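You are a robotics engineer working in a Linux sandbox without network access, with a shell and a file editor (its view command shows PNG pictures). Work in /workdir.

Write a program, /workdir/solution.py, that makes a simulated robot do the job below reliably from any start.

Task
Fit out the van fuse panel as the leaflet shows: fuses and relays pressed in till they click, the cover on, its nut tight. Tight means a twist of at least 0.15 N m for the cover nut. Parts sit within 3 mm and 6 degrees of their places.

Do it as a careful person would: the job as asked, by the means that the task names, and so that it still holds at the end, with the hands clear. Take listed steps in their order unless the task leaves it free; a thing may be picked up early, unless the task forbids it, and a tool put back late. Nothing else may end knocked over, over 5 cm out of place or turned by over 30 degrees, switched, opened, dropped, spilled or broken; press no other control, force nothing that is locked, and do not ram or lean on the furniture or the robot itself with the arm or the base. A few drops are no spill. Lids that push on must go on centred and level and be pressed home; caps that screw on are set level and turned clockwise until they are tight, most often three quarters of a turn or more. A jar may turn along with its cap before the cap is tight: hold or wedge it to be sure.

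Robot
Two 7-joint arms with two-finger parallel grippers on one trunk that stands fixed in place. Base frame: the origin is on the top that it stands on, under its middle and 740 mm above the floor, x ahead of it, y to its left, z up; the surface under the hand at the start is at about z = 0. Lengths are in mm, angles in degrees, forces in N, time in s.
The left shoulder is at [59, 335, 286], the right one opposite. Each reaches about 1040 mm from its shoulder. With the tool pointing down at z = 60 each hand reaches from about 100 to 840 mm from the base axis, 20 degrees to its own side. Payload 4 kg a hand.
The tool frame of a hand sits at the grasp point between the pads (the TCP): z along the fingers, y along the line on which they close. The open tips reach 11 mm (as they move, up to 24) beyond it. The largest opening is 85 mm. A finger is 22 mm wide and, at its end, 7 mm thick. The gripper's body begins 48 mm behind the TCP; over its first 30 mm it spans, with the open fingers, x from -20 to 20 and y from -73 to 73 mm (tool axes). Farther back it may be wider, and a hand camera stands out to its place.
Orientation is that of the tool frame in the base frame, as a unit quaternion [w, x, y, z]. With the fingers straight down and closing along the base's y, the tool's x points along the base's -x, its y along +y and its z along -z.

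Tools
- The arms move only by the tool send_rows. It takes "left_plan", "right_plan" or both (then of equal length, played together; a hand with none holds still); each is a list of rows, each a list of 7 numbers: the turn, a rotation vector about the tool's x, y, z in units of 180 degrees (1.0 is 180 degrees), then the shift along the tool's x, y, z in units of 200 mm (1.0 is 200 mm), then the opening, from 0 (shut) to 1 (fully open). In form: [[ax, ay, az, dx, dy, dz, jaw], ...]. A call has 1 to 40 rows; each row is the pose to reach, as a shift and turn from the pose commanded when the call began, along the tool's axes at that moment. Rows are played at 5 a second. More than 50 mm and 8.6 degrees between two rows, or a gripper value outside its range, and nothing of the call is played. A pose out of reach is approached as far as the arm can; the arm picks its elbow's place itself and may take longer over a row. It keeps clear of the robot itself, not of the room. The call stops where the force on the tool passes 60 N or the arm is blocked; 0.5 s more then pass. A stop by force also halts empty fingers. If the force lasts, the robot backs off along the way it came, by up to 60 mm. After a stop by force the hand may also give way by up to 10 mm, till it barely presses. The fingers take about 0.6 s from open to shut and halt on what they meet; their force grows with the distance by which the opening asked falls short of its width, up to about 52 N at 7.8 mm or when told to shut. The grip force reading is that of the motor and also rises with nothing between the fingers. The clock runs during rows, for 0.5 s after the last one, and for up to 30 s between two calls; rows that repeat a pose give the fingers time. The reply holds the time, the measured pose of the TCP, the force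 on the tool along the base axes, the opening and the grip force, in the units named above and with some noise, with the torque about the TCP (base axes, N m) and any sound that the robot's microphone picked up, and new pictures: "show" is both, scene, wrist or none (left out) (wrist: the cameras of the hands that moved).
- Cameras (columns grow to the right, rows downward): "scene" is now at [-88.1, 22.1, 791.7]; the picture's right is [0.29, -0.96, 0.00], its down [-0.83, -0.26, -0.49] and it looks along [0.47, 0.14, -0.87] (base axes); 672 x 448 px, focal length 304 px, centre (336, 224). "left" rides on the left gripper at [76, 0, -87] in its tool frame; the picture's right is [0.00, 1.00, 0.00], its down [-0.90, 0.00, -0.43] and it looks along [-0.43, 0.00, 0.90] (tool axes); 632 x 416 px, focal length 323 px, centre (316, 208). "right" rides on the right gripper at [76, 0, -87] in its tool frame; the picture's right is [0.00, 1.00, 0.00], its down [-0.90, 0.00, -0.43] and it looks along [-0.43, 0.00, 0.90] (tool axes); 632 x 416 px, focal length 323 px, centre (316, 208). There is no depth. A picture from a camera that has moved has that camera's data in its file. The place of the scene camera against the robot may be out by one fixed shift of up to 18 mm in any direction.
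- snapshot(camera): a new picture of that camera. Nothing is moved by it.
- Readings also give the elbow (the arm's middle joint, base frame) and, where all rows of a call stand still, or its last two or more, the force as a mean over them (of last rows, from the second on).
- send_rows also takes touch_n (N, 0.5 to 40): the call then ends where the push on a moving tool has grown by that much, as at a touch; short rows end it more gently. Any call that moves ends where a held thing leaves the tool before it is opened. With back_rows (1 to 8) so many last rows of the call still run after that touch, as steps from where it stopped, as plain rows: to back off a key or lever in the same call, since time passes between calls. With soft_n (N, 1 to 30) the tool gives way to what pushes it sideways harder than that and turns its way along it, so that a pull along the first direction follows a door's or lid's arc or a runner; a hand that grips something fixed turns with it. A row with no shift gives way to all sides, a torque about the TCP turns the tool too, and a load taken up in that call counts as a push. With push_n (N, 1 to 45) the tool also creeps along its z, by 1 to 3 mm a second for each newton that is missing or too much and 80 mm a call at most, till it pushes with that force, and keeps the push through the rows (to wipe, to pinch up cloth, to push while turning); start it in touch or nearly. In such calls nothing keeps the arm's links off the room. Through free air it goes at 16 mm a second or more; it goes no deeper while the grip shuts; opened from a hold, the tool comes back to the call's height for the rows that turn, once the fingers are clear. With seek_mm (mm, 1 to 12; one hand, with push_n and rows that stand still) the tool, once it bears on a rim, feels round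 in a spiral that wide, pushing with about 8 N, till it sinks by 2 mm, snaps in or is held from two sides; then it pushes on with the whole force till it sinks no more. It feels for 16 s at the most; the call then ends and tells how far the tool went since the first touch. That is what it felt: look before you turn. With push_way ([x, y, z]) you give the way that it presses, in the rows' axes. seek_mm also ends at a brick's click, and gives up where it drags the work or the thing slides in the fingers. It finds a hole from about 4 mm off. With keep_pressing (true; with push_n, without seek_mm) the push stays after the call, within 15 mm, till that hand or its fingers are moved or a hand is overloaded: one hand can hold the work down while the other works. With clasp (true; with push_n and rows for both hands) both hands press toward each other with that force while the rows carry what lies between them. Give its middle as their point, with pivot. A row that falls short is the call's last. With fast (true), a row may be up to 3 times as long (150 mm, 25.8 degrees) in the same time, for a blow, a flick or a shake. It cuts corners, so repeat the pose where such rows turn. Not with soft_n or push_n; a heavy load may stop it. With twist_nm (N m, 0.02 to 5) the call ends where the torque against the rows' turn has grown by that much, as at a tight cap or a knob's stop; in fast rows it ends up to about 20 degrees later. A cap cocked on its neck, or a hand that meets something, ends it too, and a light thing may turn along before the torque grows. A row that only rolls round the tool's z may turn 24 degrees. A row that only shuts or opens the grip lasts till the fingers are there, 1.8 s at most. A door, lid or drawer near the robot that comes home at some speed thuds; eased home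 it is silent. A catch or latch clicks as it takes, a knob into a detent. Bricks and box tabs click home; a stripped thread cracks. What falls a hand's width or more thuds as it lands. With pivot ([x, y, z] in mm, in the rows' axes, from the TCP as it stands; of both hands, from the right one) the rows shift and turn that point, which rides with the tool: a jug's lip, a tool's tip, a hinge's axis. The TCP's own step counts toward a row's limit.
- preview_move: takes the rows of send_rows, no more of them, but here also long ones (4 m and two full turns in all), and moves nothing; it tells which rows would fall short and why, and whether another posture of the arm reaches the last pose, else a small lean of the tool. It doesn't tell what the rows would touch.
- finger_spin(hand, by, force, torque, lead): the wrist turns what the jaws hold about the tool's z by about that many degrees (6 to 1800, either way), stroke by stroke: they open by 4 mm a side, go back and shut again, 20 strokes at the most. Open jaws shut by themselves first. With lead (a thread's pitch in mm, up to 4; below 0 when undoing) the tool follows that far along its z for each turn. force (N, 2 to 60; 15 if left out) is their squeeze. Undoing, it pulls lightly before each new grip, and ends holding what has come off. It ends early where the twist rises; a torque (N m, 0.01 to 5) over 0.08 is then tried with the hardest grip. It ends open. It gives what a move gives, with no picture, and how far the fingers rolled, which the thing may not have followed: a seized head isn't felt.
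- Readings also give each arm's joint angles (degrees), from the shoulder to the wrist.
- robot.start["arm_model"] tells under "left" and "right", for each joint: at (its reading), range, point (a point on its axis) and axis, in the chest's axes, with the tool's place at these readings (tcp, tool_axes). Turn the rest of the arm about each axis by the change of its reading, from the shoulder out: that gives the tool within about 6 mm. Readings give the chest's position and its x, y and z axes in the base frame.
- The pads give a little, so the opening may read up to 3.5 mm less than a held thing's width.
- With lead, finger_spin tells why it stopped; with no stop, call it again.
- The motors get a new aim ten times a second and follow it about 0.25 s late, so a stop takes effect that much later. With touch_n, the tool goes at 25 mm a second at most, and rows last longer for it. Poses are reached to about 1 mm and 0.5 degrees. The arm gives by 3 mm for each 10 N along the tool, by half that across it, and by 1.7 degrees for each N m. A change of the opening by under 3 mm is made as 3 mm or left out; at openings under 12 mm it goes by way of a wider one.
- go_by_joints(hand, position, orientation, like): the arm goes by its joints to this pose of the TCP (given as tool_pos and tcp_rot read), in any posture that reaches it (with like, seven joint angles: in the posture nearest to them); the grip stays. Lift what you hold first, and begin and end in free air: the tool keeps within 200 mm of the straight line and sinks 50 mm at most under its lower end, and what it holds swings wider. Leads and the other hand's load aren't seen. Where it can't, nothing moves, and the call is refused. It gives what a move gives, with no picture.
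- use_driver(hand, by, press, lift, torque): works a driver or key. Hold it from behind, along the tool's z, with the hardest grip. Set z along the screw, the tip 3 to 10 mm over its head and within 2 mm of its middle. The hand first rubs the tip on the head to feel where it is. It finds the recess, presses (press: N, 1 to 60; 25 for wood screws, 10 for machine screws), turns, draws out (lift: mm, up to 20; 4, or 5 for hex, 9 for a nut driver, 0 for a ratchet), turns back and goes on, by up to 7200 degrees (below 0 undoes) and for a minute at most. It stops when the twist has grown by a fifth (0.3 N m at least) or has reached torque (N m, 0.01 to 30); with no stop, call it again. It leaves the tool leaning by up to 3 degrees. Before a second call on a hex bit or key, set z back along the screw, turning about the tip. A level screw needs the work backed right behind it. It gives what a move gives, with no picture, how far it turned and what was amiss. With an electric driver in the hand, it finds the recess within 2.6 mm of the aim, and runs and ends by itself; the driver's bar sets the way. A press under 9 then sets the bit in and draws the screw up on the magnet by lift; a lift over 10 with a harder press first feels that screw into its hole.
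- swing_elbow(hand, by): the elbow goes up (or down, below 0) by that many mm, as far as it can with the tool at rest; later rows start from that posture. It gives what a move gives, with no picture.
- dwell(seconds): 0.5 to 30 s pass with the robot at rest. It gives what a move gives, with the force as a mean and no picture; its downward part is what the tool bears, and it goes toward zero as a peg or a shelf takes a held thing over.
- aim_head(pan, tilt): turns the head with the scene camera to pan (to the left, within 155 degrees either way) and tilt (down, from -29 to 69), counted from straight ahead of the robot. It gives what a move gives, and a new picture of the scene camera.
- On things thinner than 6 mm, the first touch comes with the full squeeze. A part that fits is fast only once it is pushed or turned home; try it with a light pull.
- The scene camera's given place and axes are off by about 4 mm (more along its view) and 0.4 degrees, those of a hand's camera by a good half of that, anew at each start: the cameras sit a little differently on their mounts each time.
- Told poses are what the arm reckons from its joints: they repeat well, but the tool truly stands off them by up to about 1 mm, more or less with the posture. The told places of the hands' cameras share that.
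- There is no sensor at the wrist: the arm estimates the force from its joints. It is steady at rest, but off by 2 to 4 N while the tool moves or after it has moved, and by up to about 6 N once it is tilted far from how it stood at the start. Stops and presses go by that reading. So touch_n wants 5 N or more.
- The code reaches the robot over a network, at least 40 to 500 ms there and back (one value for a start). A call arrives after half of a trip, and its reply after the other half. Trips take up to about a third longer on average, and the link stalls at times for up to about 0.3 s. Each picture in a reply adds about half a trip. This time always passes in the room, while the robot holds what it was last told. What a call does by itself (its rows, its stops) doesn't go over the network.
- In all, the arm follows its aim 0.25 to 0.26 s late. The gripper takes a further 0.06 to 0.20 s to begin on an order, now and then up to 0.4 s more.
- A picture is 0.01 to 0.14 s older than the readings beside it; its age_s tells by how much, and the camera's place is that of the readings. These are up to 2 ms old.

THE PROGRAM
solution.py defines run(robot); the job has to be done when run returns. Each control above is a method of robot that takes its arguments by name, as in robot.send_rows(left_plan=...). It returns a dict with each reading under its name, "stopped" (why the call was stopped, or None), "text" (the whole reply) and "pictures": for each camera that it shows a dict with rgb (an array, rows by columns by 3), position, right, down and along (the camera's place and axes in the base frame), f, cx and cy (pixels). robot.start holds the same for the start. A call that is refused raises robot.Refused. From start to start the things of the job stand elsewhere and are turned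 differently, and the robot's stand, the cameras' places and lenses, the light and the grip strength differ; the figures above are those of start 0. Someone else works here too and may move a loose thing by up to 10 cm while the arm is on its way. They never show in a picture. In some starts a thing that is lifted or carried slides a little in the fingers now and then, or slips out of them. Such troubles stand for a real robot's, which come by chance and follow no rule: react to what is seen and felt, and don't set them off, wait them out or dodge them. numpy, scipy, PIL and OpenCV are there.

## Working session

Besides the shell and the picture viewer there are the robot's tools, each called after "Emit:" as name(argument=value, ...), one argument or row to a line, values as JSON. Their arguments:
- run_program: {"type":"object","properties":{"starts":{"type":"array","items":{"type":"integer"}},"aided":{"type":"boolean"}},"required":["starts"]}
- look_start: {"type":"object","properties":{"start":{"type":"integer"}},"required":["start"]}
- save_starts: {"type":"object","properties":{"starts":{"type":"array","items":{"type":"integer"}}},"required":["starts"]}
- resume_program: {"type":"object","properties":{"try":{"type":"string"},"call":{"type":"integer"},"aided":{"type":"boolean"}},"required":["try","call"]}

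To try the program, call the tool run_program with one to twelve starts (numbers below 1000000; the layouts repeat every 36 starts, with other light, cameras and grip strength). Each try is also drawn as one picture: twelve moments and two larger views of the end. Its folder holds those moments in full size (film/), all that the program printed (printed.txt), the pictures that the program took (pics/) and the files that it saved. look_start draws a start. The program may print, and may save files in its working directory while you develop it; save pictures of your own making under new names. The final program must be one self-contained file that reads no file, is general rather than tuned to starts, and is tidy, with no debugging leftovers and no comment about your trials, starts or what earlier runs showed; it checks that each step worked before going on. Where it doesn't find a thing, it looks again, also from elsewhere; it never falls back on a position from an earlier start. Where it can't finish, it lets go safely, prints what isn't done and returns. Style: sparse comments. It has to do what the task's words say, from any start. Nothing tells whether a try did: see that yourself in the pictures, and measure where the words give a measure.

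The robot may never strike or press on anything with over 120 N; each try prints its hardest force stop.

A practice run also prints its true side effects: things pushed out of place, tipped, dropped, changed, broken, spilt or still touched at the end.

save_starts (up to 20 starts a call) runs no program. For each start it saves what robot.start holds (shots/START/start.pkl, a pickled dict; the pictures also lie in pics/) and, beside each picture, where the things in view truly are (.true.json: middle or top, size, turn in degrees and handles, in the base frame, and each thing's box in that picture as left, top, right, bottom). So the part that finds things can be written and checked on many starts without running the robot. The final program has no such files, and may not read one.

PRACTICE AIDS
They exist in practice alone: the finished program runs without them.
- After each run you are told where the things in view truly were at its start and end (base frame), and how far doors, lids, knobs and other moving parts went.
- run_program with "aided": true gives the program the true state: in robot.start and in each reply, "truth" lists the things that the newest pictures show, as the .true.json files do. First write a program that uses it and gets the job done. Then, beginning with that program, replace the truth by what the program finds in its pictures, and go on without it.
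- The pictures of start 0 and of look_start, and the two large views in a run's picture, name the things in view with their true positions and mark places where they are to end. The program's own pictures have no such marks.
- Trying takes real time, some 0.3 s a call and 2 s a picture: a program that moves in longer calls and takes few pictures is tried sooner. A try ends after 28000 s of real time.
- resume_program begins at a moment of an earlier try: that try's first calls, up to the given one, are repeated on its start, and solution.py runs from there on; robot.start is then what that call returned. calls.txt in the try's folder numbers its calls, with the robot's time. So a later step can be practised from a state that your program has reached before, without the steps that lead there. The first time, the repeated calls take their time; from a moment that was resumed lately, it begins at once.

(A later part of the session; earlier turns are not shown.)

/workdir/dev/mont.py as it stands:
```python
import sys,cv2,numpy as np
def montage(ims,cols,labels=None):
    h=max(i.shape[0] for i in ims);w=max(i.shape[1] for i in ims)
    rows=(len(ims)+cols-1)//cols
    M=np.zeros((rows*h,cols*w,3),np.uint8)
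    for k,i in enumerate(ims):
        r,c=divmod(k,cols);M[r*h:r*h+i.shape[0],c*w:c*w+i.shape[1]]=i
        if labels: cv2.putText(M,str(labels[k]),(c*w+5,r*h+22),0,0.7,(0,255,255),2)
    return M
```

View /workdir/view/m0.png

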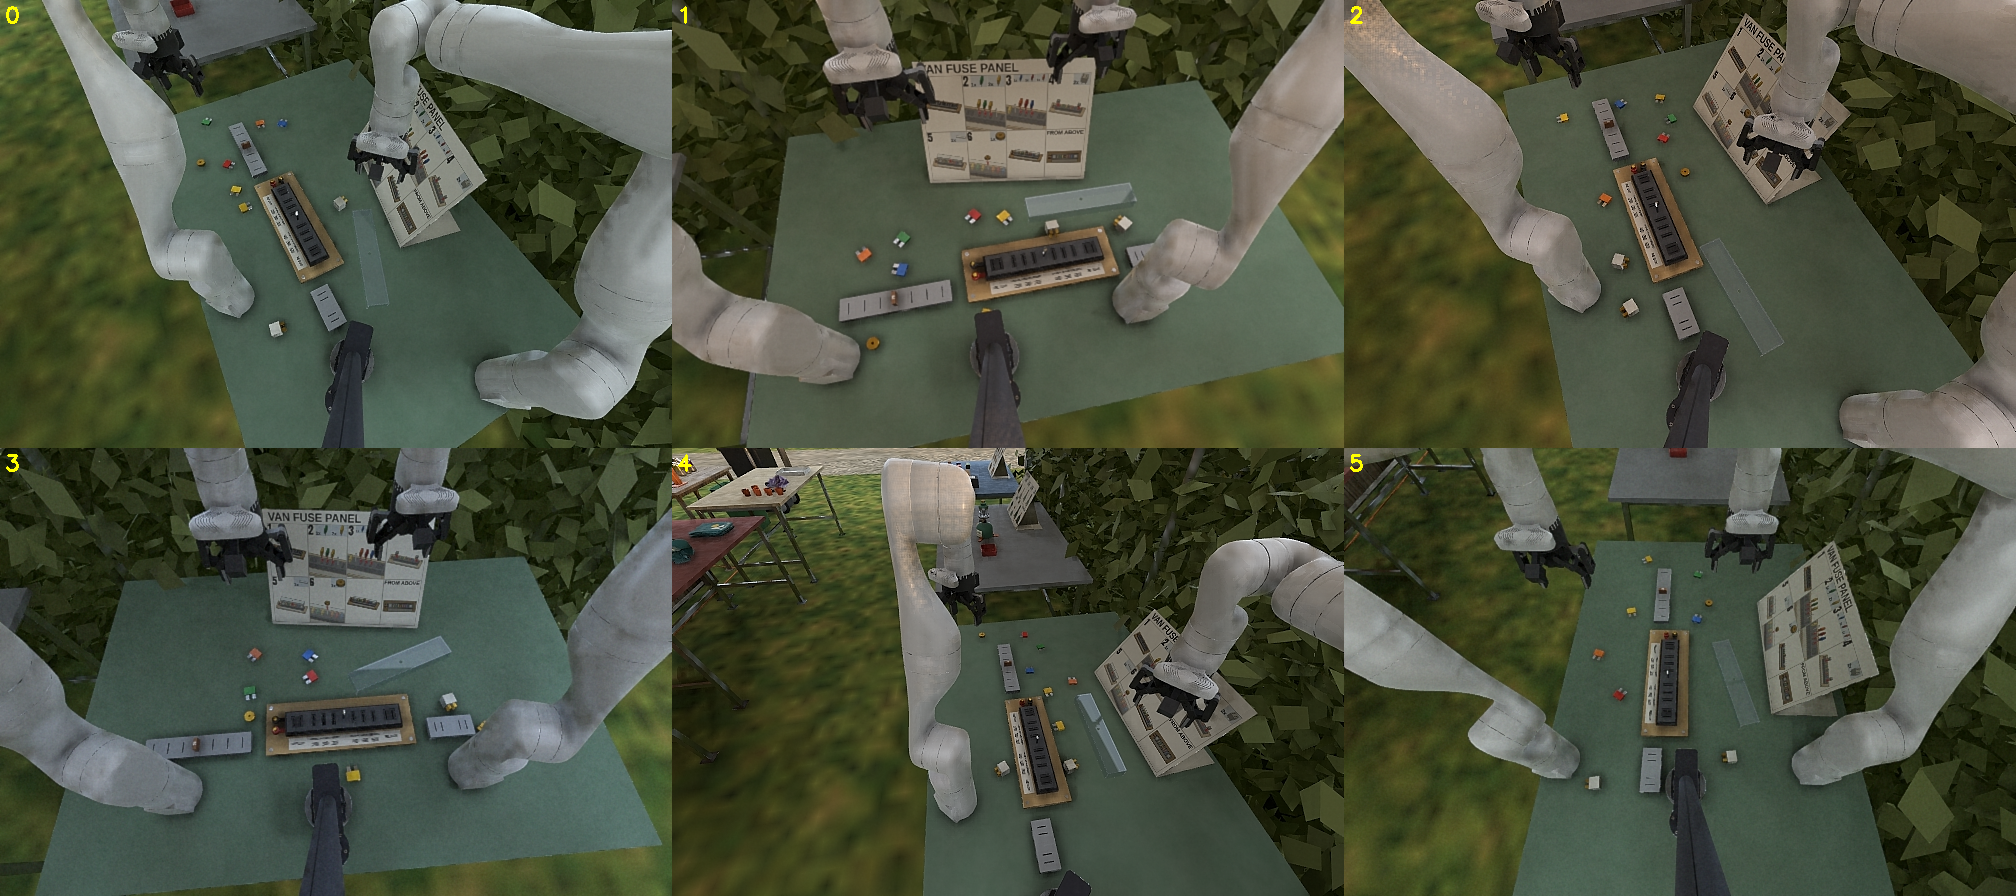

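View /workdir/view/m3.png

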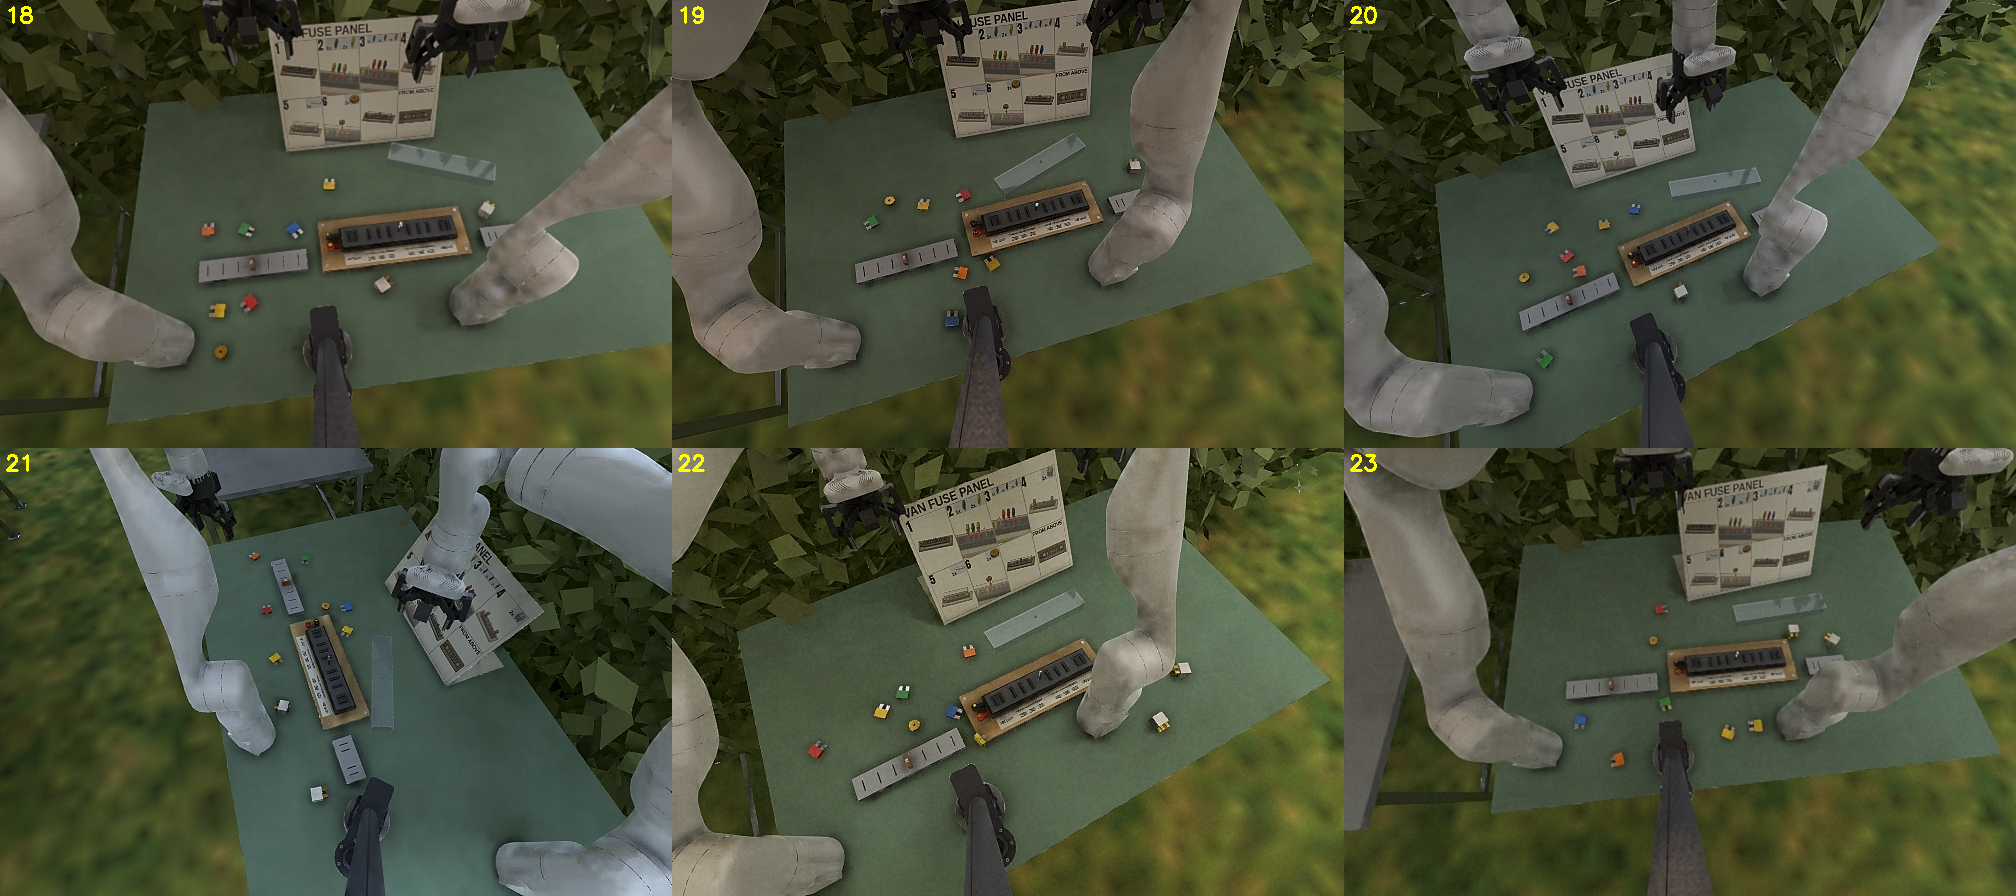

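View /workdir/view/m5.png

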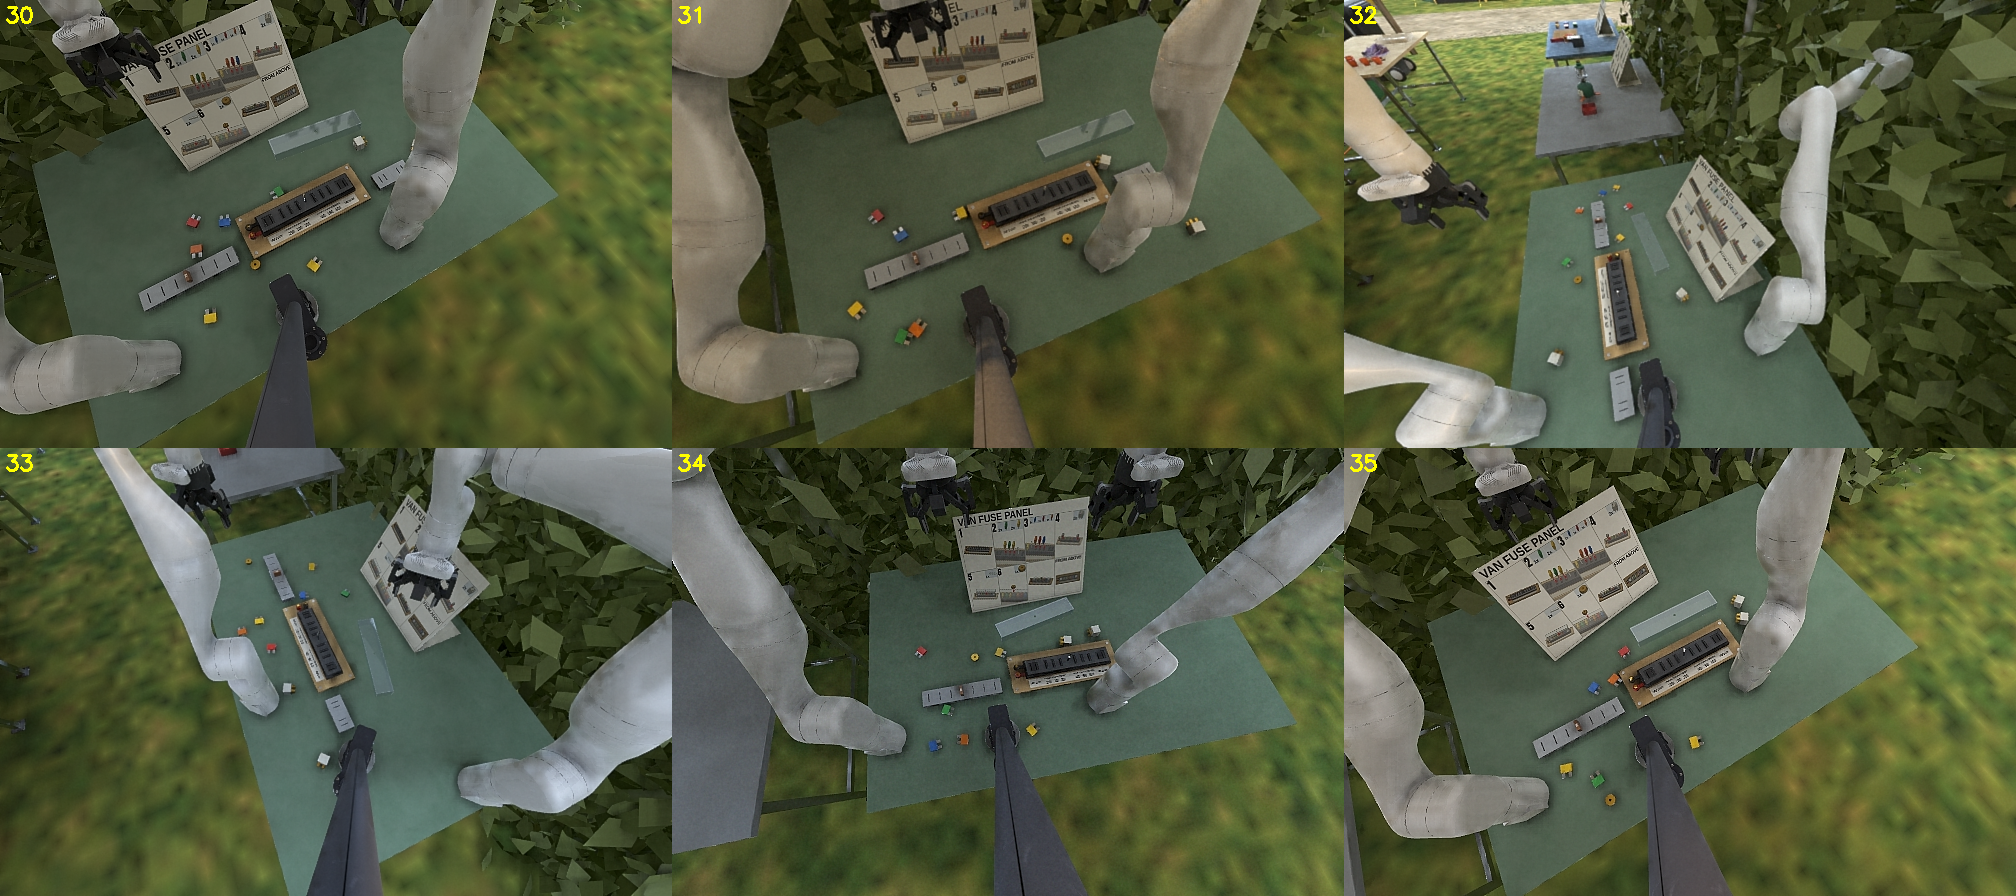

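```bash
cd /workdir; cat > dev/xlib.py <<'E'
import numpy as np, pickle, time
from scipy.spatial.transform import Rotation as Rot
def quat2R(q): return Rot.from_quat([q[1],q[2],q[3],q[0]]).as_matrix()
def R2quat(R):
    q=Rot.from_matrix(R).as_quat(); return [float(q[3]),float(q[0]),float(q[1]),float(q[2])]
def rot(axis,deg):
    a=np.array(axis,float); return Rot.from_rotvec(a/np.linalg.norm(a)*np.radians(deg)).as_matrix()
DOWN=np.diag([-1.,1,-1])
def down(yaw=0,pitch=0): return rot([0,0,1],yaw)@DOWN@rot([0,1,0],pitch)
CAMP=np.array([76,0,-87.]); CAMA=np.array([-0.43,0,0.903])
class X:
    def __init__(s,robot):
        s.r=robot; s.last=robot.start; s.jaw={h:min(1,robot.start[h+'_width']/85) for h in('left','right')}; s.log=[]
    def pose(s,h): return np.array(s.last[h+'_tool_pos']),quat2R(s.last[h+'_tcp_rot'])
    def call(s,name,**k):
        try: r=getattr(s.r,name)(**k)
        except s.r.Refused as e:
            print('REFUSED',name,e); return None
        if 'left_tool_pos' in r: s.last=r
        s.log.append((name,k,r))
        return r
    def rows(s,h,p,R,jaw=None,step=40,ang=8,hold=0):
        p0,R0=s.pose(h); d=R0.T@(np.array(p,float)-p0); w=Rot.from_matrix(R0.T@R).as_rotvec(degrees=True)
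        n=int(max(1,np.ceil(np.linalg.norm(d)/step),np.ceil(np.linalg.norm(w)/ang)))
        if jaw is not None: s.jaw[h]=jaw
        rows=[[*map(float,w*k/n/180),*map(float,d*k/n/200),s.jaw[h]] for k in range(1,n+1)]
        return rows+[rows[-1]]*hold
    def move(s,h,p,R,jaw=None,step=40,ang=8,hold=1,**k):
        rows=s.rows(h,p,R,jaw,step,ang,hold)
        r=s.call('send_rows',**{h+'_plan':rows[:40]},**k)
        if r:
            q,Q=s.pose(h)
            print('move',h,np.round(p,1),'->',q,'ang err %.2f'%np.degrees(Rot.from_matrix(Q.T@R).magnitude()),'F',r[h+'_wrist_force'],'w',r[h+'_width'],'g',r[h+'_finger_force'],'J',r[h+'_joint angles'],'t',r['clock'],r['stopped'])
        return r
    def look(s,h,target,dist,R):
        p=np.array(target,float)-R@(CAMP+CAMA*dist)
        s.move(h,p,R,hold=2); return s.call('snapshot',camera=h)
    def save(s,name='log.pkl'): pickle.dump(s.log,open(name,'wb'))
E
cat > dev/x1.py <<'E'
def run(robot):
    x=X(robot)
    print(robot.start['text']); print(robot.start.get('truth'))
    x.move('right',[400,-450,350],down(0))
    # leaflet
    x.move('left',[350,100,350],down(0))
    x.look('left',[535,-87,133],400,down(-7,-35))
    x.look('left',[545,20,180],210,down(-7,-35))
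    x.look('left',[530,-110,180],210,down(-7,-35))
    x.look('left',[510,-190,170],210,down(-7,-35))
    x.look('left',[500,-180,70],220,down(-7,-20))
    x.look('left',[520,20,70],220,down(-7,-20))
    x.move('left',[300,50,250],down(0))
    x.look('left',[165,-20,20],300,down(90,25))
    x.look('left',[165,-20,20],250,down(180,25))
    x.look('left',[165,60,20],150,down(180,25))
    x.look('left',[165,-30,20],150,down(180,25))
    x.look('left',[165,-110,20],150,down(180,25))
    r=x.call('preview_move',left_plan=[[0,0,0,0,0,-0.2,1],[0,0,0,0,0,-5,1]])
    print(r)
    print(x.last['text'])
    x.save()
E
cat dev/xlib.py dev/x1.py > solution.py
```

```text
(no output)
```

Emit:
run_program(
  starts=[3],
  aided=true,
)

```text
start 3: the program ran to its end; ended at 34 s after 26 calls; force stops 0; side effects: none; picture: runs/004_start3/film.png
truly, at the start (base frame, mm): fuse cover middle [336.0, -214.0, 18.0], turned 110.0 degrees; green fuse middle [293.0, 184.0, 5.0], turned -173.0 degrees; yellow fuse middle [69.0, -61.0, 5.0], turned 3.0 degrees; orange fuse middle [407.0, 178.0, 5.0], turned 135.0 degrees; red fuse middle [326.0, 27.0, 5.0], turned 119.0 degrees; blue fuse middle [392.0, 24.0, 5.0], turned -134.0 degrees; plug-in relay middle [221.0, -321.0, 14.0], turned -167.0 degrees; cover nut middle [227.0, 182.0, 7.0], turned -46.0 degrees; leaflet middle [581.0, -92.0, 133.0], turned -97.0 degrees; brown fuse middle [160.0, 300.0, 20.0], turned -90.0 degrees; relay holder middle [160.0, -310.0, 8.0], turned -90.0 degrees; fuse holder middle [160.0, 300.0, 8.0], turned -90.0 degrees
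truly, at the end (base frame, mm): fuse cover middle [336.0, -214.0, 18.0], turned 110.0 degrees; green fuse middle [293.0, 184.0, 5.0], turned -173.0 degrees; yellow fuse middle [69.0, -61.0, 5.0], turned 3.0 degrees; plug-in relay middle [221.0, -321.0, 14.0], turned -167.0 degrees; cover nut middle [227.0, 182.0, 7.0], turned -46.0 degrees; relay holder middle [160.0, -310.0, 8.0], turned -90.0 degrees; brown fuse middle [160.0, 300.0, 20.0], turned -90.0 degrees; fuse holder middle [160.0, 300.0, 8.0], turned -90.0 degrees; leaflet middle [581.0, -92.0, 133.0], turned -97.0 degrees
e': 'fuse cover', 'centre': [336.0, -214.0, 18.0], 'size': [280.0, 56.0, 36.0], 'yaw': 110.0, 'tilt': 0, 'foot_top_z': [0.0, 36.0]}, {'name': 'green fuse', 'centre': [293.0, 184.0, 5.0], 'size': [9.0, 29.0, 34.0], 'yaw': -173.0, 'tilt': 90, 'foot_top_z': [0.0, 9.0]}, {'name': 'yellow fuse', 'centre': [69.0, -61.0, 5.0], 'size': [9.0, 29.0, 34.0], 'yaw': 3.0, 'tilt': 90, 'foot_top_z': [0.0, 9.0]}, {'name': 'orange fuse', 'centre': [407.0, 178.0, 5.0], 'size': [9.0, 29.0, 34.0], 'yaw': 135.0, 'tilt': 90, 'foot_top_z': [0.0, 9.0]}, {'name': 'red fuse', 'centre': [326.0, 27.0, 5.0], 'size': [9.0, 29.0, 34.0], 'yaw': 119.0, 'tilt': 90, 'foot_top_z': [0.0, 9.0]}, {'name': 'blue fuse', 'centre': [392.0, 24.0, 5.0], 'size': [9.0, 29.0, 34.0], 'yaw': -134.0, 'tilt': 90, 'foot_top_z': [0.0, 9.0]}, {'name': 'plug-in relay', 'centre': [221.0, -321.0, 14.0], 'size': [28.0, 28.0, 36.0], 'yaw': -167.0, 'tilt': 90, 'foot_top_z': [0.0, 28.0]}, {'name': 'cover nut', 'centre': [227.0, 182.0, 7.0], 'size': [25.0, 25.0, 14.0], 'yaw': -46.0, 'tilt': 0, 'foot_top_z': [0.0, 14.0]}, {'name': 'relay holder', 'centre': [160.0, -310.0, 8.0], 'size': [110.0, 50.0, 16.0], 'yaw': -90.0, 'tilt': 0, 'foot_top_z': [0.0, 16.0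]}, {'name': 'brown fuse', 'centre': [160.0, 300.0, 20.0], 'size': [9.0, 29.0, 34.0], 'yaw': -90.0, 'tilt': 0, 'foot_top_z': [3.0, 37.0]}, {'name': 'fuse holder', 'centre': [160.0, 300.0, 8.0], 'size': [250.0, 50.0, 16.0], 'yaw': -90.0, 'tilt': 0, 'foot_top_z': [0.0, 16.0]}, {'name': 'leaflet', 'centre': [581.0, -92.0, 133.0], 'size': [420.0, 193.0, 265.0], 'yaw': -97.0, 'tilt': 0, 'foot_top_z': [0.0, 265.0]}], 'pictures': {}}
clock: 33.5
left_tool_pos: [134.6, -109.7, 59.3]
left_tcp_rot: [-0.001, 0.977, -0.001, 0.214]
left_wrist_force: [-0.3, 0.3, 0.4]
left_mean force: [-0.15, -0.45, 0.45]
left_torque: [-0.25, 0.12, -0.02]
left_width: 85.2
left_finger_force: 0.0
left_joint angles: [77.8, 44.9, -29.0, 105.9, 57.4, 55.9, -143.5]
left_elbow: [128.0, 43.0, 585.9]
right_tool_pos: [400.1, -449.9, 349.4]
right_tcp_rot: [0.001, 0.001, 1.0, 0.0]
right_wrist_force: [1.4, 0.6, 0.0]
right_mean force: [1.3, 0.67, -0.02]
right_torque: [0.14, -0.04, -0.01]
right_width: 85.2
right_finger_force: 0.0
right_joint angles: [-75.9, 22.2, -79.7, 90.0, 21.9, 86.1, 175.4]
right_elbow: [87.0, -480.9, 678.0]
left joints allow a turn about the tool's z of: [330.0, -60.0]
chest position: [0.1, 0.1, 285.9]
chest axes: [[1.0, 0.0, 0.0], [0.0, 1.0, 0.0], [0.0, 0.0, 1.0]]
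head pan, tilt: [-4.9, 62.2]
```

```bash
cd /workdir; ls runs/004_start3 runs/004_start3/pics; grep -E '^(move|REF)' runs/004_start3/printed.txt; grep "^{'" runs/004_start3/printed.txt | cut -c1-900; cat runs/004_start3/calls.txt | cut -c1-150| head -8; python3 -c "
import sys,glob;sys.path.insert(0,'dev')
from mont import *
f=sorted(glob.glob('runs/004_start3/pics/*left.png'));print(f)
ims=[cv2.imread(x)[::-1,::-1] for x in f]
cv2.imwrite('view/a.png',montage(ims[1:7],3))
cv2.imwrite('view/b.png',montage(ims[7:],3))
"
```

```text
runs/004_start3:
calls.txt
film
film.png
log.pkl
pics
printed.txt
solution.py

runs/004_start3/pics:
000_left.json
000_left.png
000_right.json
000_right.png
000_scene.json
000_scene.png
005_left.json
005_left.png
007_left.json
007_left.png
009_left.json
009_left.png
012_left.json
012_left.png
014_left.json
014_left.png
016_left.json
016_left.png
020_left.json
020_left.png
023_left.json
023_left.png
025_left.json
025_left.png
028_left.json
028_left.png
030_left.json
030_left.png
move right [ 400 -450  350] -> [ 399.8 -450.5  349.6] ang err 0.20 F [1.4, 0.7, 0.0] w 85.2 g 0.0 J [-76.0, 22.3, -79.8, 90.0, 21.9, 86.1, 175.4] t 2.6 None
move left [350 100 350] -> [349.7 100.7 349.9] ang err 0.16 F [0.4, 1.0, 0.5] w 85.2 g 0.0 J [24.5, 8.6, -16.1, 89.6, 2.4, 82.1, 139.3] t 3.6 None
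move left [300.8 -58.2 302.5] -> [301.3 -58.4 301.7] ang err 0.32 F [0.2, -0.7, 0.1] w 85.2 g 0.1 J [73.1, 13.1, -8.1, 103.5, 41.6, 60.4, 85.5] t 5.7 None
move left [474.9  28.6 255.9] -> [476.   28.6 256.8] ang err 0.29 F [0.1, -0.3, 1.1] w 85.2 g 0.2 J [48.6, 15.5, -0.8, 109.6, 42.4, 35.5, 106.9] t 8.0 None
move left [ 459.9 -101.4  255.9] -> [ 459.5 -102.1  255.6] ang err 0.28 F [-1.1, 0.6, 0.1] w 85.2 g 0.1 J [60.3, 27.1, -1.5, 91.8, 41.1, 46.8, 100.2] t 10.0 None
move left [ 439.9 -181.4  245.9] -> [ 440.  -181.3  246.3] ang err 0.28 F [-0.9, 0.6, -0.3] w 85.2 g 0.1 J [65.6, 35.4, -2.9, 78.9, 40.5, 54.1, 98.0] t 11.9 None
move left [ 444.7 -173.2  168.6] -> [ 444.  -172.4  168.5] ang err 0.27 F [-0.9, 1.2, -0.2] w 85.2 g 0.0 J [54.2, 42.7, -11.1, 73.8, 28.9, 55.5, 110.7] t 13.6 None
move left [464.7  26.8 168.6] -> [464.6  26.6 169.6] ang err 0.19 F [0.1, 0.1, 0.2] w 85.2 g 0.0 J [35.6, 26.0, -11.4, 105.2, 29.2, 36.8, 120.3] t 16.0 None
move left [300  50 250] -> [299.9  49.5 249.9] ang err 0.28 F [-0.4, 0.8, -0.4] w 85.2 g 0.1 J [32.6, 13.1, -20.7, 103.7, 5.4, 64.1, 124.8] t 18.2 None
move left [165.    9.7 209.1] -> [165.2   9.5 209. ] ang err 0.13 F [-0.3, 0.9, -0.7] w 85.2 g 0.1 J [37.6, -0.9, -22.5, 134.5, -28.3, 27.2, 52.9] t 21.6 None
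move left [134.9 -20.  159.1] -> [134.7 -20.1 158.4] ang err 0.18 F [-0.2, -0.1, 1.2] w 85.2 g 0.0 J [90.1, 21.6, -11.2, 118.3, 37.2, 51.8, -127.0] t 26.7 None
move left [134.1  60.   59.1] -> [134.7  60.2  59.6] ang err 0.21 F [0.3, -0.5, -0.4] w 85.2 g 0.1 J [101.7, 30.7, 0.0, 138.0, 57.5, 29.6, -156.7] t 28.7 None
move left [134.1 -30.   59.1] -> [134.  -30.6  59.1] ang err 0.21 F [-0.4, -0.3, 0.2] w 85.2 g 0.0 J [78.1, 39.6, -29.2, 120.9, 61.6, 50.4, -154.6] t 31.9 None
move left [ 134.1 -110.    59.1] -> [ 134.6 -109.7   59.3] ang err 0.33 F [-0.3, 0.3, 0.4] w 85.2 g 0.0 J [77.8, 44.9, -29.0, 105.9, 57.4, 55.9, -143.5] t 33.5 None
{'stopped': None, 'text': "left hand would fall short: row 2 (row 2: the arm would meet the robot's body; short by 587.0 mm and 0.0 degrees; no clear posture reaches the last pose from here)", 'left hand would fall short': "row 2 (row 2: the arm would meet the robot's body; short by 587.0 mm and 0.0 degrees; no clear posture reaches the last pose from here)", 'truth': [{'name': 'fuse cover', 'centre': [336.0, -214.0, 18.0], 'size': [280.0, 56.0, 36.0], 'yaw': 110.0, 'tilt': 0, 'foot_top_z': [0.0, 36.0]}, {'name': 'green fuse', 'centre': [293.0, 184.0, 5.0], 'size': [9.0, 29.0, 34.0], 'yaw': -173.0, 'tilt': 90, 'foot_top_z': [0.0, 9.0]}, {'name': 'yellow fuse', 'centre': [69.0, -61.0, 5.0], 'size': [9.0, 29.0, 34.0], 'yaw': 3.0, 'tilt': 90, 'foot_top_z': [0.0, 9.0]}, {'name': 'orange fuse', 'centre': [407.0, 178.0, 5.0], 'size': [9.0, 29.0, 34.0], 'yaw': 135.0, 'tilt': 90, 'foot_top_z': [
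1 2.6 s send_rows
2 3.6 s send_rows
3 5.7 s send_rows
4 5.8 s snapshot
5 8.0 s send_rows
6 8.1 s snapshot
7 10.0 s send_rows
8 10.2 s snapshot
['runs/004_start3/pics/000_left.png', 'runs/004_start3/pics/005_left.png', 'runs/004_start3/pics/007_left.png', 'runs/004_start3/pics/009_left.png', 'runs/004_start3/pics/012_left.png', 'runs/004_start3/pics/014_left.png', 'runs/004_start3/pics/016_left.png', 'runs/004_start3/pics/020_left.png', 'runs/004_start3/pics/023_left.png', 'runs/004_start3/pics/025_left.png', 'runs/004_start3/pics/028_left.png', 'runs/004_start3/pics/030_left.png']
```

View /workdir/view/a.png

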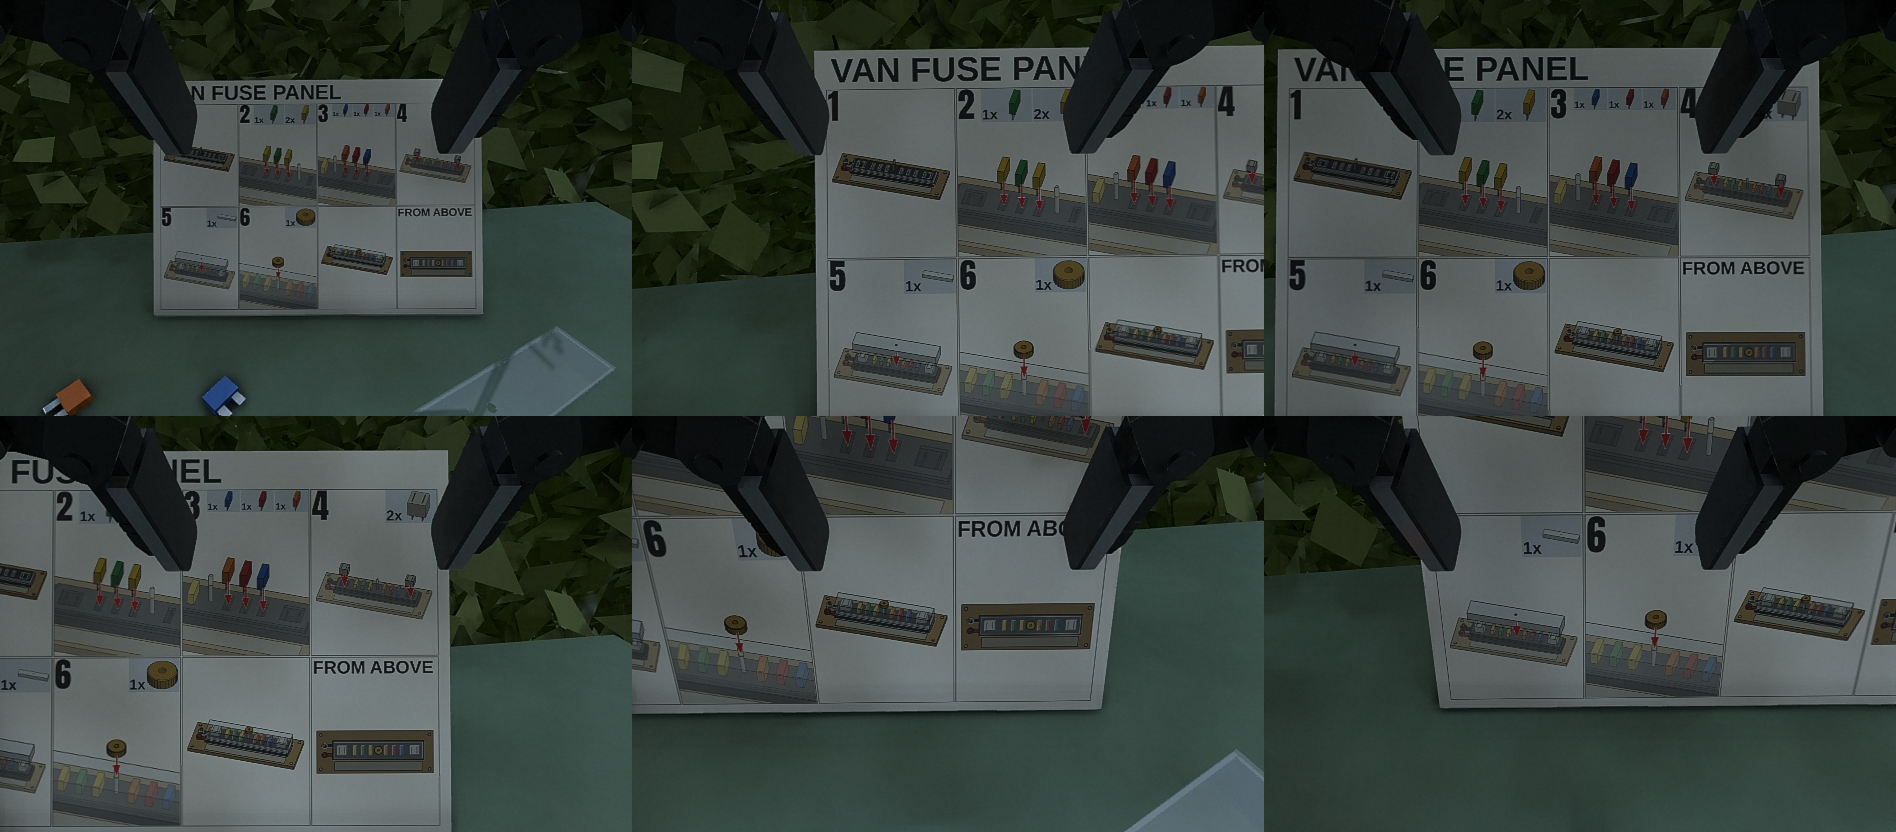

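View /workdir/view/b.png

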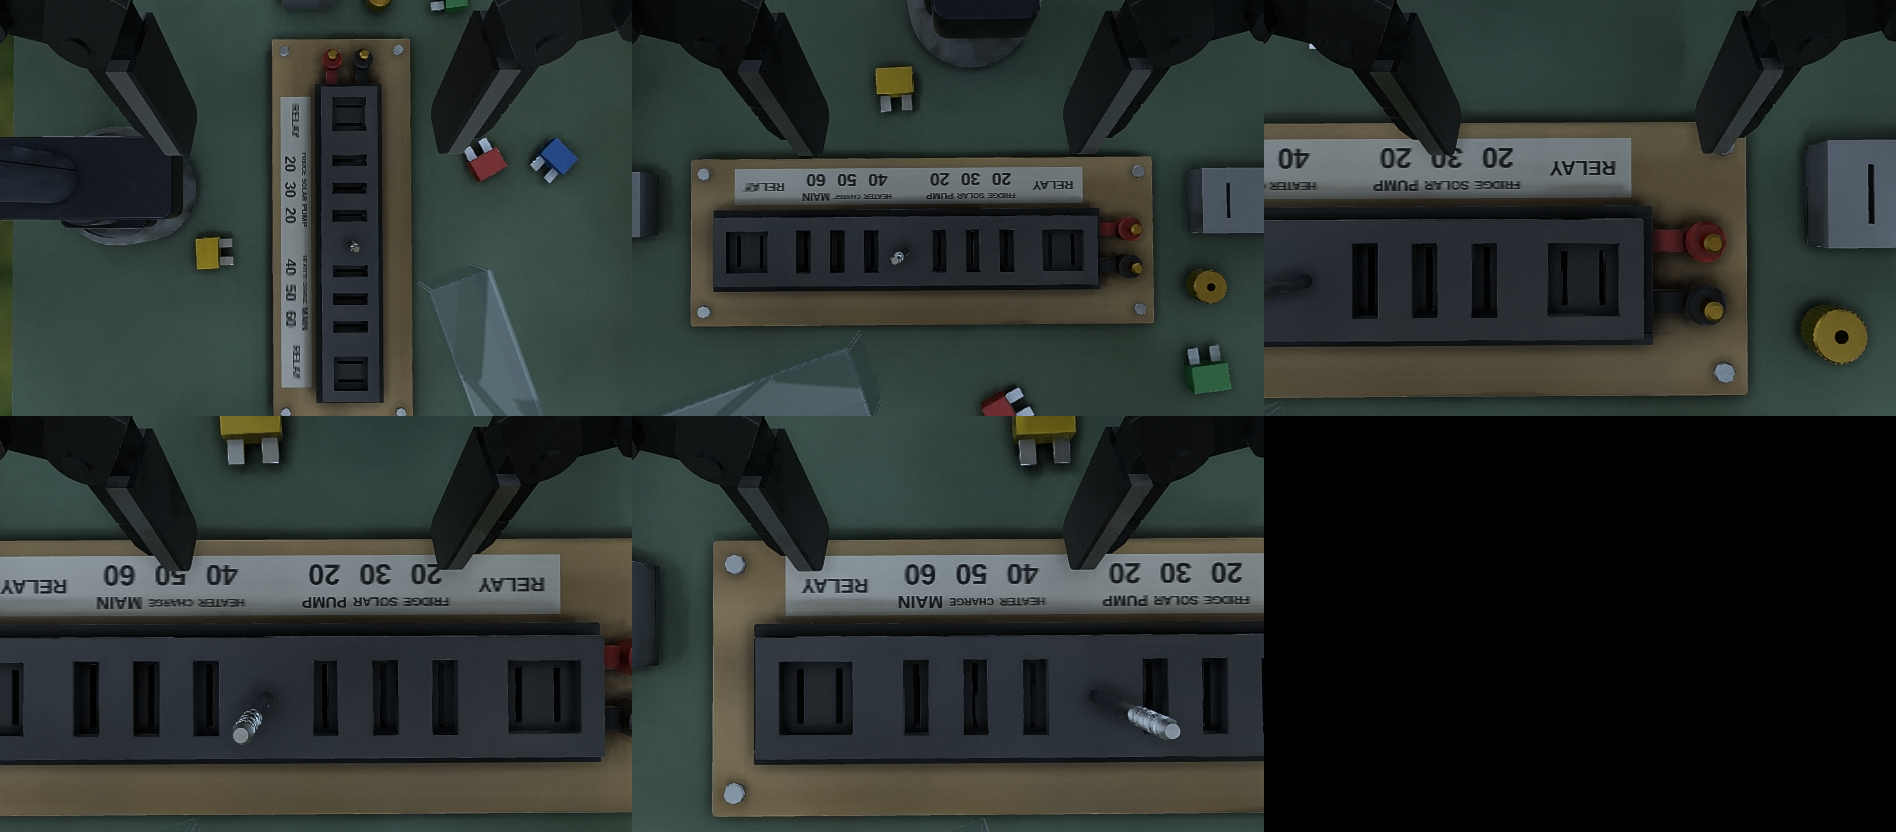

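```bash
cd /workdir; cat > dev/x2.py <<'E'
def run(robot):
    x=X(robot)
    x.move('right',[330,-330,300],down(0))
    # relay, from several sides
    x.look('right',[221,-321,14],170,down(0,25))
    x.look('right',[221,-321,14],160,down(45,-10))
    x.look('right',[221,-321,14],160,down(100,-10))
    x.look('right',[221,-321,14],160,down(165,-15))
    x.move('right',[330,-250,200],down(100))
    x.look('right',[336,-214,18],280,down(20,25))
    x.look('right',[336,-214,18],170,down(20,0))
    x.look('right',[380,-330,18],170,down(-70,-10))
    x.move('right',[400,-450,300],down(0))
    x.move('left',[330,150,250],down(0))
    x.look('left',[326,27,5],150,down(0,25))
    x.look('left',[326,27,5],150,down(-60,-15))
    x.look('left',[227,182,7],150,down(-60,-5))
    x.move('left',[250,60,200],down(-90))
    x.look('left',[165,60,25],170,down(-90,-15))
    x.look('left',[165,-20,40],190,down(-135,-15))
    x.move('left',[300,60,200],down(-180))
    x.look('left',[165,60,25],170,down(-180,-20))
    x.look('left',[0,0,100],380,down(-180,-25))
    x.move('left',[300,100,250],down(-90))
    x.save()
E
cat dev/xlib.py dev/x2.py > solution.py
```

```text
(no output)
```

Emit:
run_program(
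  starts=[3],
)

```text
start 3: the program ran to its end; ended at 48 s after 35 calls; force stops 0; side effects: none; picture: runs/005_start3/film.png
truly, at the start (base frame, mm): fuse cover middle [336.0, -214.0, 18.0], turned 110.0 degrees; green fuse middle [293.0, 184.0, 5.0], turned -173.0 degrees; yellow fuse middle [69.0, -61.0, 5.0], turned 3.0 degrees; orange fuse middle [407.0, 178.0, 5.0], turned 135.0 degrees; red fuse middle [326.0, 27.0, 5.0], turned 119.0 degrees; blue fuse middle [392.0, 24.0, 5.0], turned -134.0 degrees; plug-in relay middle [221.0, -321.0, 14.0], turned -167.0 degrees; cover nut middle [227.0, 182.0, 7.0], turned -46.0 degrees; leaflet middle [581.0, -92.0, 133.0], turned -97.0 degrees; brown fuse middle [160.0, 300.0, 20.0], turned -90.0 degrees; relay holder middle [160.0, -310.0, 8.0], turned -90.0 degrees; fuse holder middle [160.0, 300.0, 8.0], turned -90.0 degrees
truly, at the end (base frame, mm): fuse cover middle [336.0, -214.0, 18.0], turned 110.0 degrees; green fuse middle [293.0, 184.0, 5.0], turned -173.0 degrees; yellow fuse middle [69.0, -61.0, 5.0], turned 3.0 degrees; orange fuse middle [407.0, 178.0, 5.0], turned 135.0 degrees; red fuse middle [326.0, 27.0, 5.0], turned 119.0 degrees; blue fuse middle [392.0, 24.0, 5.0], turned -134.0 degrees; plug-in relay middle [144.0, -396.0, 14.0], turned 36.0 degrees; plug-in relay middle [221.0, -321.0, 14.0], turned -167.0 degrees; cover nut middle [227.0, 182.0, 7.0], turned -46.0 degrees; brown fuse middle [160.0, 300.0, 20.0], turned -90.0 degrees; fuse holder middle [160.0, 300.0, 8.0], turned -90.0 degrees; leaflet middle [581.0, -92.0, 133.0], turned -97.0 degrees; relay holder middle [160.0, -310.0, 8.0], turned -90.0 degrees
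 ang err 0.55 F [0.1, 0.7, -0.4] w 85.2 g 0.1 J [-27.3, 75.6, -126.2, 122.5, 56.7, 110.7, 173.6] t 14.1 None
move right [ 364.  -203.8  187.1] -> [ 363.5 -203.4  186.5] ang err 0.14 F [-0.6, -0.9, -1.1] w 85.2 g 0.0 J [-19.1, 64.1, -89.8, 95.5, 43.5, 101.3, 122.8] t 17.4 None
move right [ 338.7 -213.    84.5] -> [ 338.7 -212.6   85.1] ang err 0.31 F [-0.4, 1.1, -0.3] w 85.2 g 0.0 J [-27.6, 63.2, -89.2, 129.1, 68.9, 72.7, 102.1] t 19.4 None
move right [ 377.  -321.8   84. ] -> [ 376.6 -322.    83.4] ang err 0.25 F [-0.3, 0.7, -0.4] w 85.2 g 0.0 J [-36.8, 49.2, -73.7, 129.3, 68.9, 63.2, 29.2] t 23.1 None
move right [ 400 -450  300] -> [ 400.3 -450.   300.6] ang err 0.16 F [0.9, 0.8, -0.8] w 85.2 g 0.1 J [-66.7, 57.8, -115.0, 97.3, 53.1, 106.6, 136.5] t 26.1 None
move left [330 150 250] -> [329.8 151.  249.8] ang err 0.11 F [-0.1, -0.8, -0.8] w 85.2 g 0.2 J [19.9, 6.7, -14.8, 111.0, 1.9, 62.5, 144.5] t 27.5 None
move left [356.9  27.   44.1] -> [356.8  27.   43.4] ang err 0.42 F [-1.3, 1.2, 0.0] w 85.2 g 0.0 J [25.5, 50.7, -16.4, 89.5, -2.7, 61.1, 143.0] t 30.0 None
move left [325.3  28.2  54.8] -> [325.8  28.5  55.1] ang err 0.21 F [-1.8, 0.6, -0.8] w 85.2 g 0.1 J [33.8, 31.8, -15.6, 128.7, 39.0, 7.1, 155.9] t 33.0 None
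move left [230.6 175.7  56.3] -> [248.4 149.2  56.4] ang err 2.01 F [-0.8, -0.1, 0.2] w 85.2 g 0.1 J [24.2, 25.2, -21.1, 145.2, 56.1, 7.9, 141.5] t 35.2 None
move left [250  60 200] -> [249.9  59.2 200.1] ang err 0.41 F [0.5, -0.1, -1.2] w 85.2 g 0.2 J [-0.1, 33.8, -80.9, 114.4, 37.4, 65.4, 173.0] t 37.5 None
move left [165.   74.4  90. ] -> [167.6  73.3  93.9] ang err 0.55 F [0.2, 1.5, -0.6] w 85.2 g 0.1 J [5.8, 39.6, -76.7, 144.8, 79.5, 34.6, 124.4] t 39.4 None
move left [184.4  -0.6 120.2] -> [184.7  -0.8 119.6] ang err 0.51 F [0.0, 1.4, -0.5] w 85.2 g 0.0 J [13.0, 85.1, -112.5, 123.6, 74.7, 90.8, 175.0] t 42.2 None
move left [300  60 200] -> [199.4   7.7 131.3] ang err 41.18 F [-0.2, 0.3, -0.8] w 85.2 g 0.1 J [23.0, 98.9, -132.0, 121.6, 76.3, 117.4, 175.2] t 43.7 None
move left [185.   60.   88.5] -> [198.8   8.8 131. ] ang err 39.49 F [-0.2, 0.8, -0.9] w 85.2 g 0.1 J [23.1, 98.9, -132.0, 121.7, 76.2, 117.4, 175.5] t 44.6 None
move left [187.5   0.  295.2] -> [197.    9.4 133.3] ang err 40.69 F [-0.1, 0.3, -0.9] w 85.2 g 0.1 J [23.2, 98.4, -132.1, 121.7, 75.7, 117.2, 175.0] t 45.6 None
move left [300 100 250] -> [301.4 100.  250.3] ang err 0.30 F [-0.6, 0.5, -0.6] w 85.2 g 0.0 J [-4.3, 64.2, -117.4, 108.3, 55.6, 104.7, 155.2] t 48.1 None
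```

```bash
cd /workdir; head -6 runs/005_start3/printed.txt; python3 -c "
import sys,glob;sys.path.insert(0,'dev')
from mont import *
f=sorted(glob.glob('runs/005_start3/pics/*.png'))[3:];print([x[-12:] for x in f])
ims=[cv2.convertScaleAbs(cv2.imread(x)[::-1,::-1],alpha=1.5) for x in f]
cv2.imwrite('view/a.png',montage(ims[:7]+ims[7:9],3,[x[-13:-4] for x in f]))
cv2.imwrite('view/b.png',montage(ims[9:13],2,[x[-13:-4] for x in f[9:]]))
"
```

```text
move right [ 330 -330  300] -> [ 330.  -329.7  299.9] ang err 0.26 F [0.5, 2.3, 0.5] w 85.2 g 0.0 J [-73.9, 33.7, -110.9, 110.5, 31.5, 83.8, 135.5] t 3.2 None
move right [ 251.7 -321.    73.1] -> [ 250.  -321.2   73.4] ang err 0.49 F [0.3, 0.5, -0.3] w 85.2 g 0.1 J [-42.3, 54.5, -68.5, 127.9, 43.6, 64.7, 121.5] t 5.7 None
move right [ 219.  -323.    71.9] -> [ 235.1 -322.7   73.1] ang err 26.04 F [0.1, 0.8, 1.5] w 85.2 g 0.1 J [-50.7, 54.7, -85.8, 144.9, 62.1, 59.4, 121.6] t 7.6 None
move right [ 221.5 -323.8   71.9] -> [ 235.9 -322.6   74.1] ang err 72.82 F [0.6, 1.1, 0.2] w 85.2 g 0.2 J [-51.3, 54.7, -86.3, 145.0, 62.1, 59.5, 125.5] t 8.7 None
move right [ 228.7 -323.1   71.4] -> [ 231.8 -322.3   72.3] ang err 54.93 F [0.7, 1.0, 1.2] w 85.2 g 0.1 J [-37.0, 103.9, -130.8, 142.9, 54.0, 116.1, 175.7] t 12.0 None
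move right [ 330 -250  200] -> [ 330.2 -251.1  200.7] ang err 0.55 F [0.1, 0.7, -0.4] w 85.2 g 0.1 J [-27.3, 75.6, -126.2, 122.5, 56.7, 110.7, 173.6] t 14.1 None
['04_right.png', '06_right.png', '08_right.png', '11_right.png', '15_right.png', '17_right.png', '20_right.png', '025_left.png', '027_left.png', '030_left.png', '033_left.png', '036_left.png', '039_left.png', '041_left.png']
```

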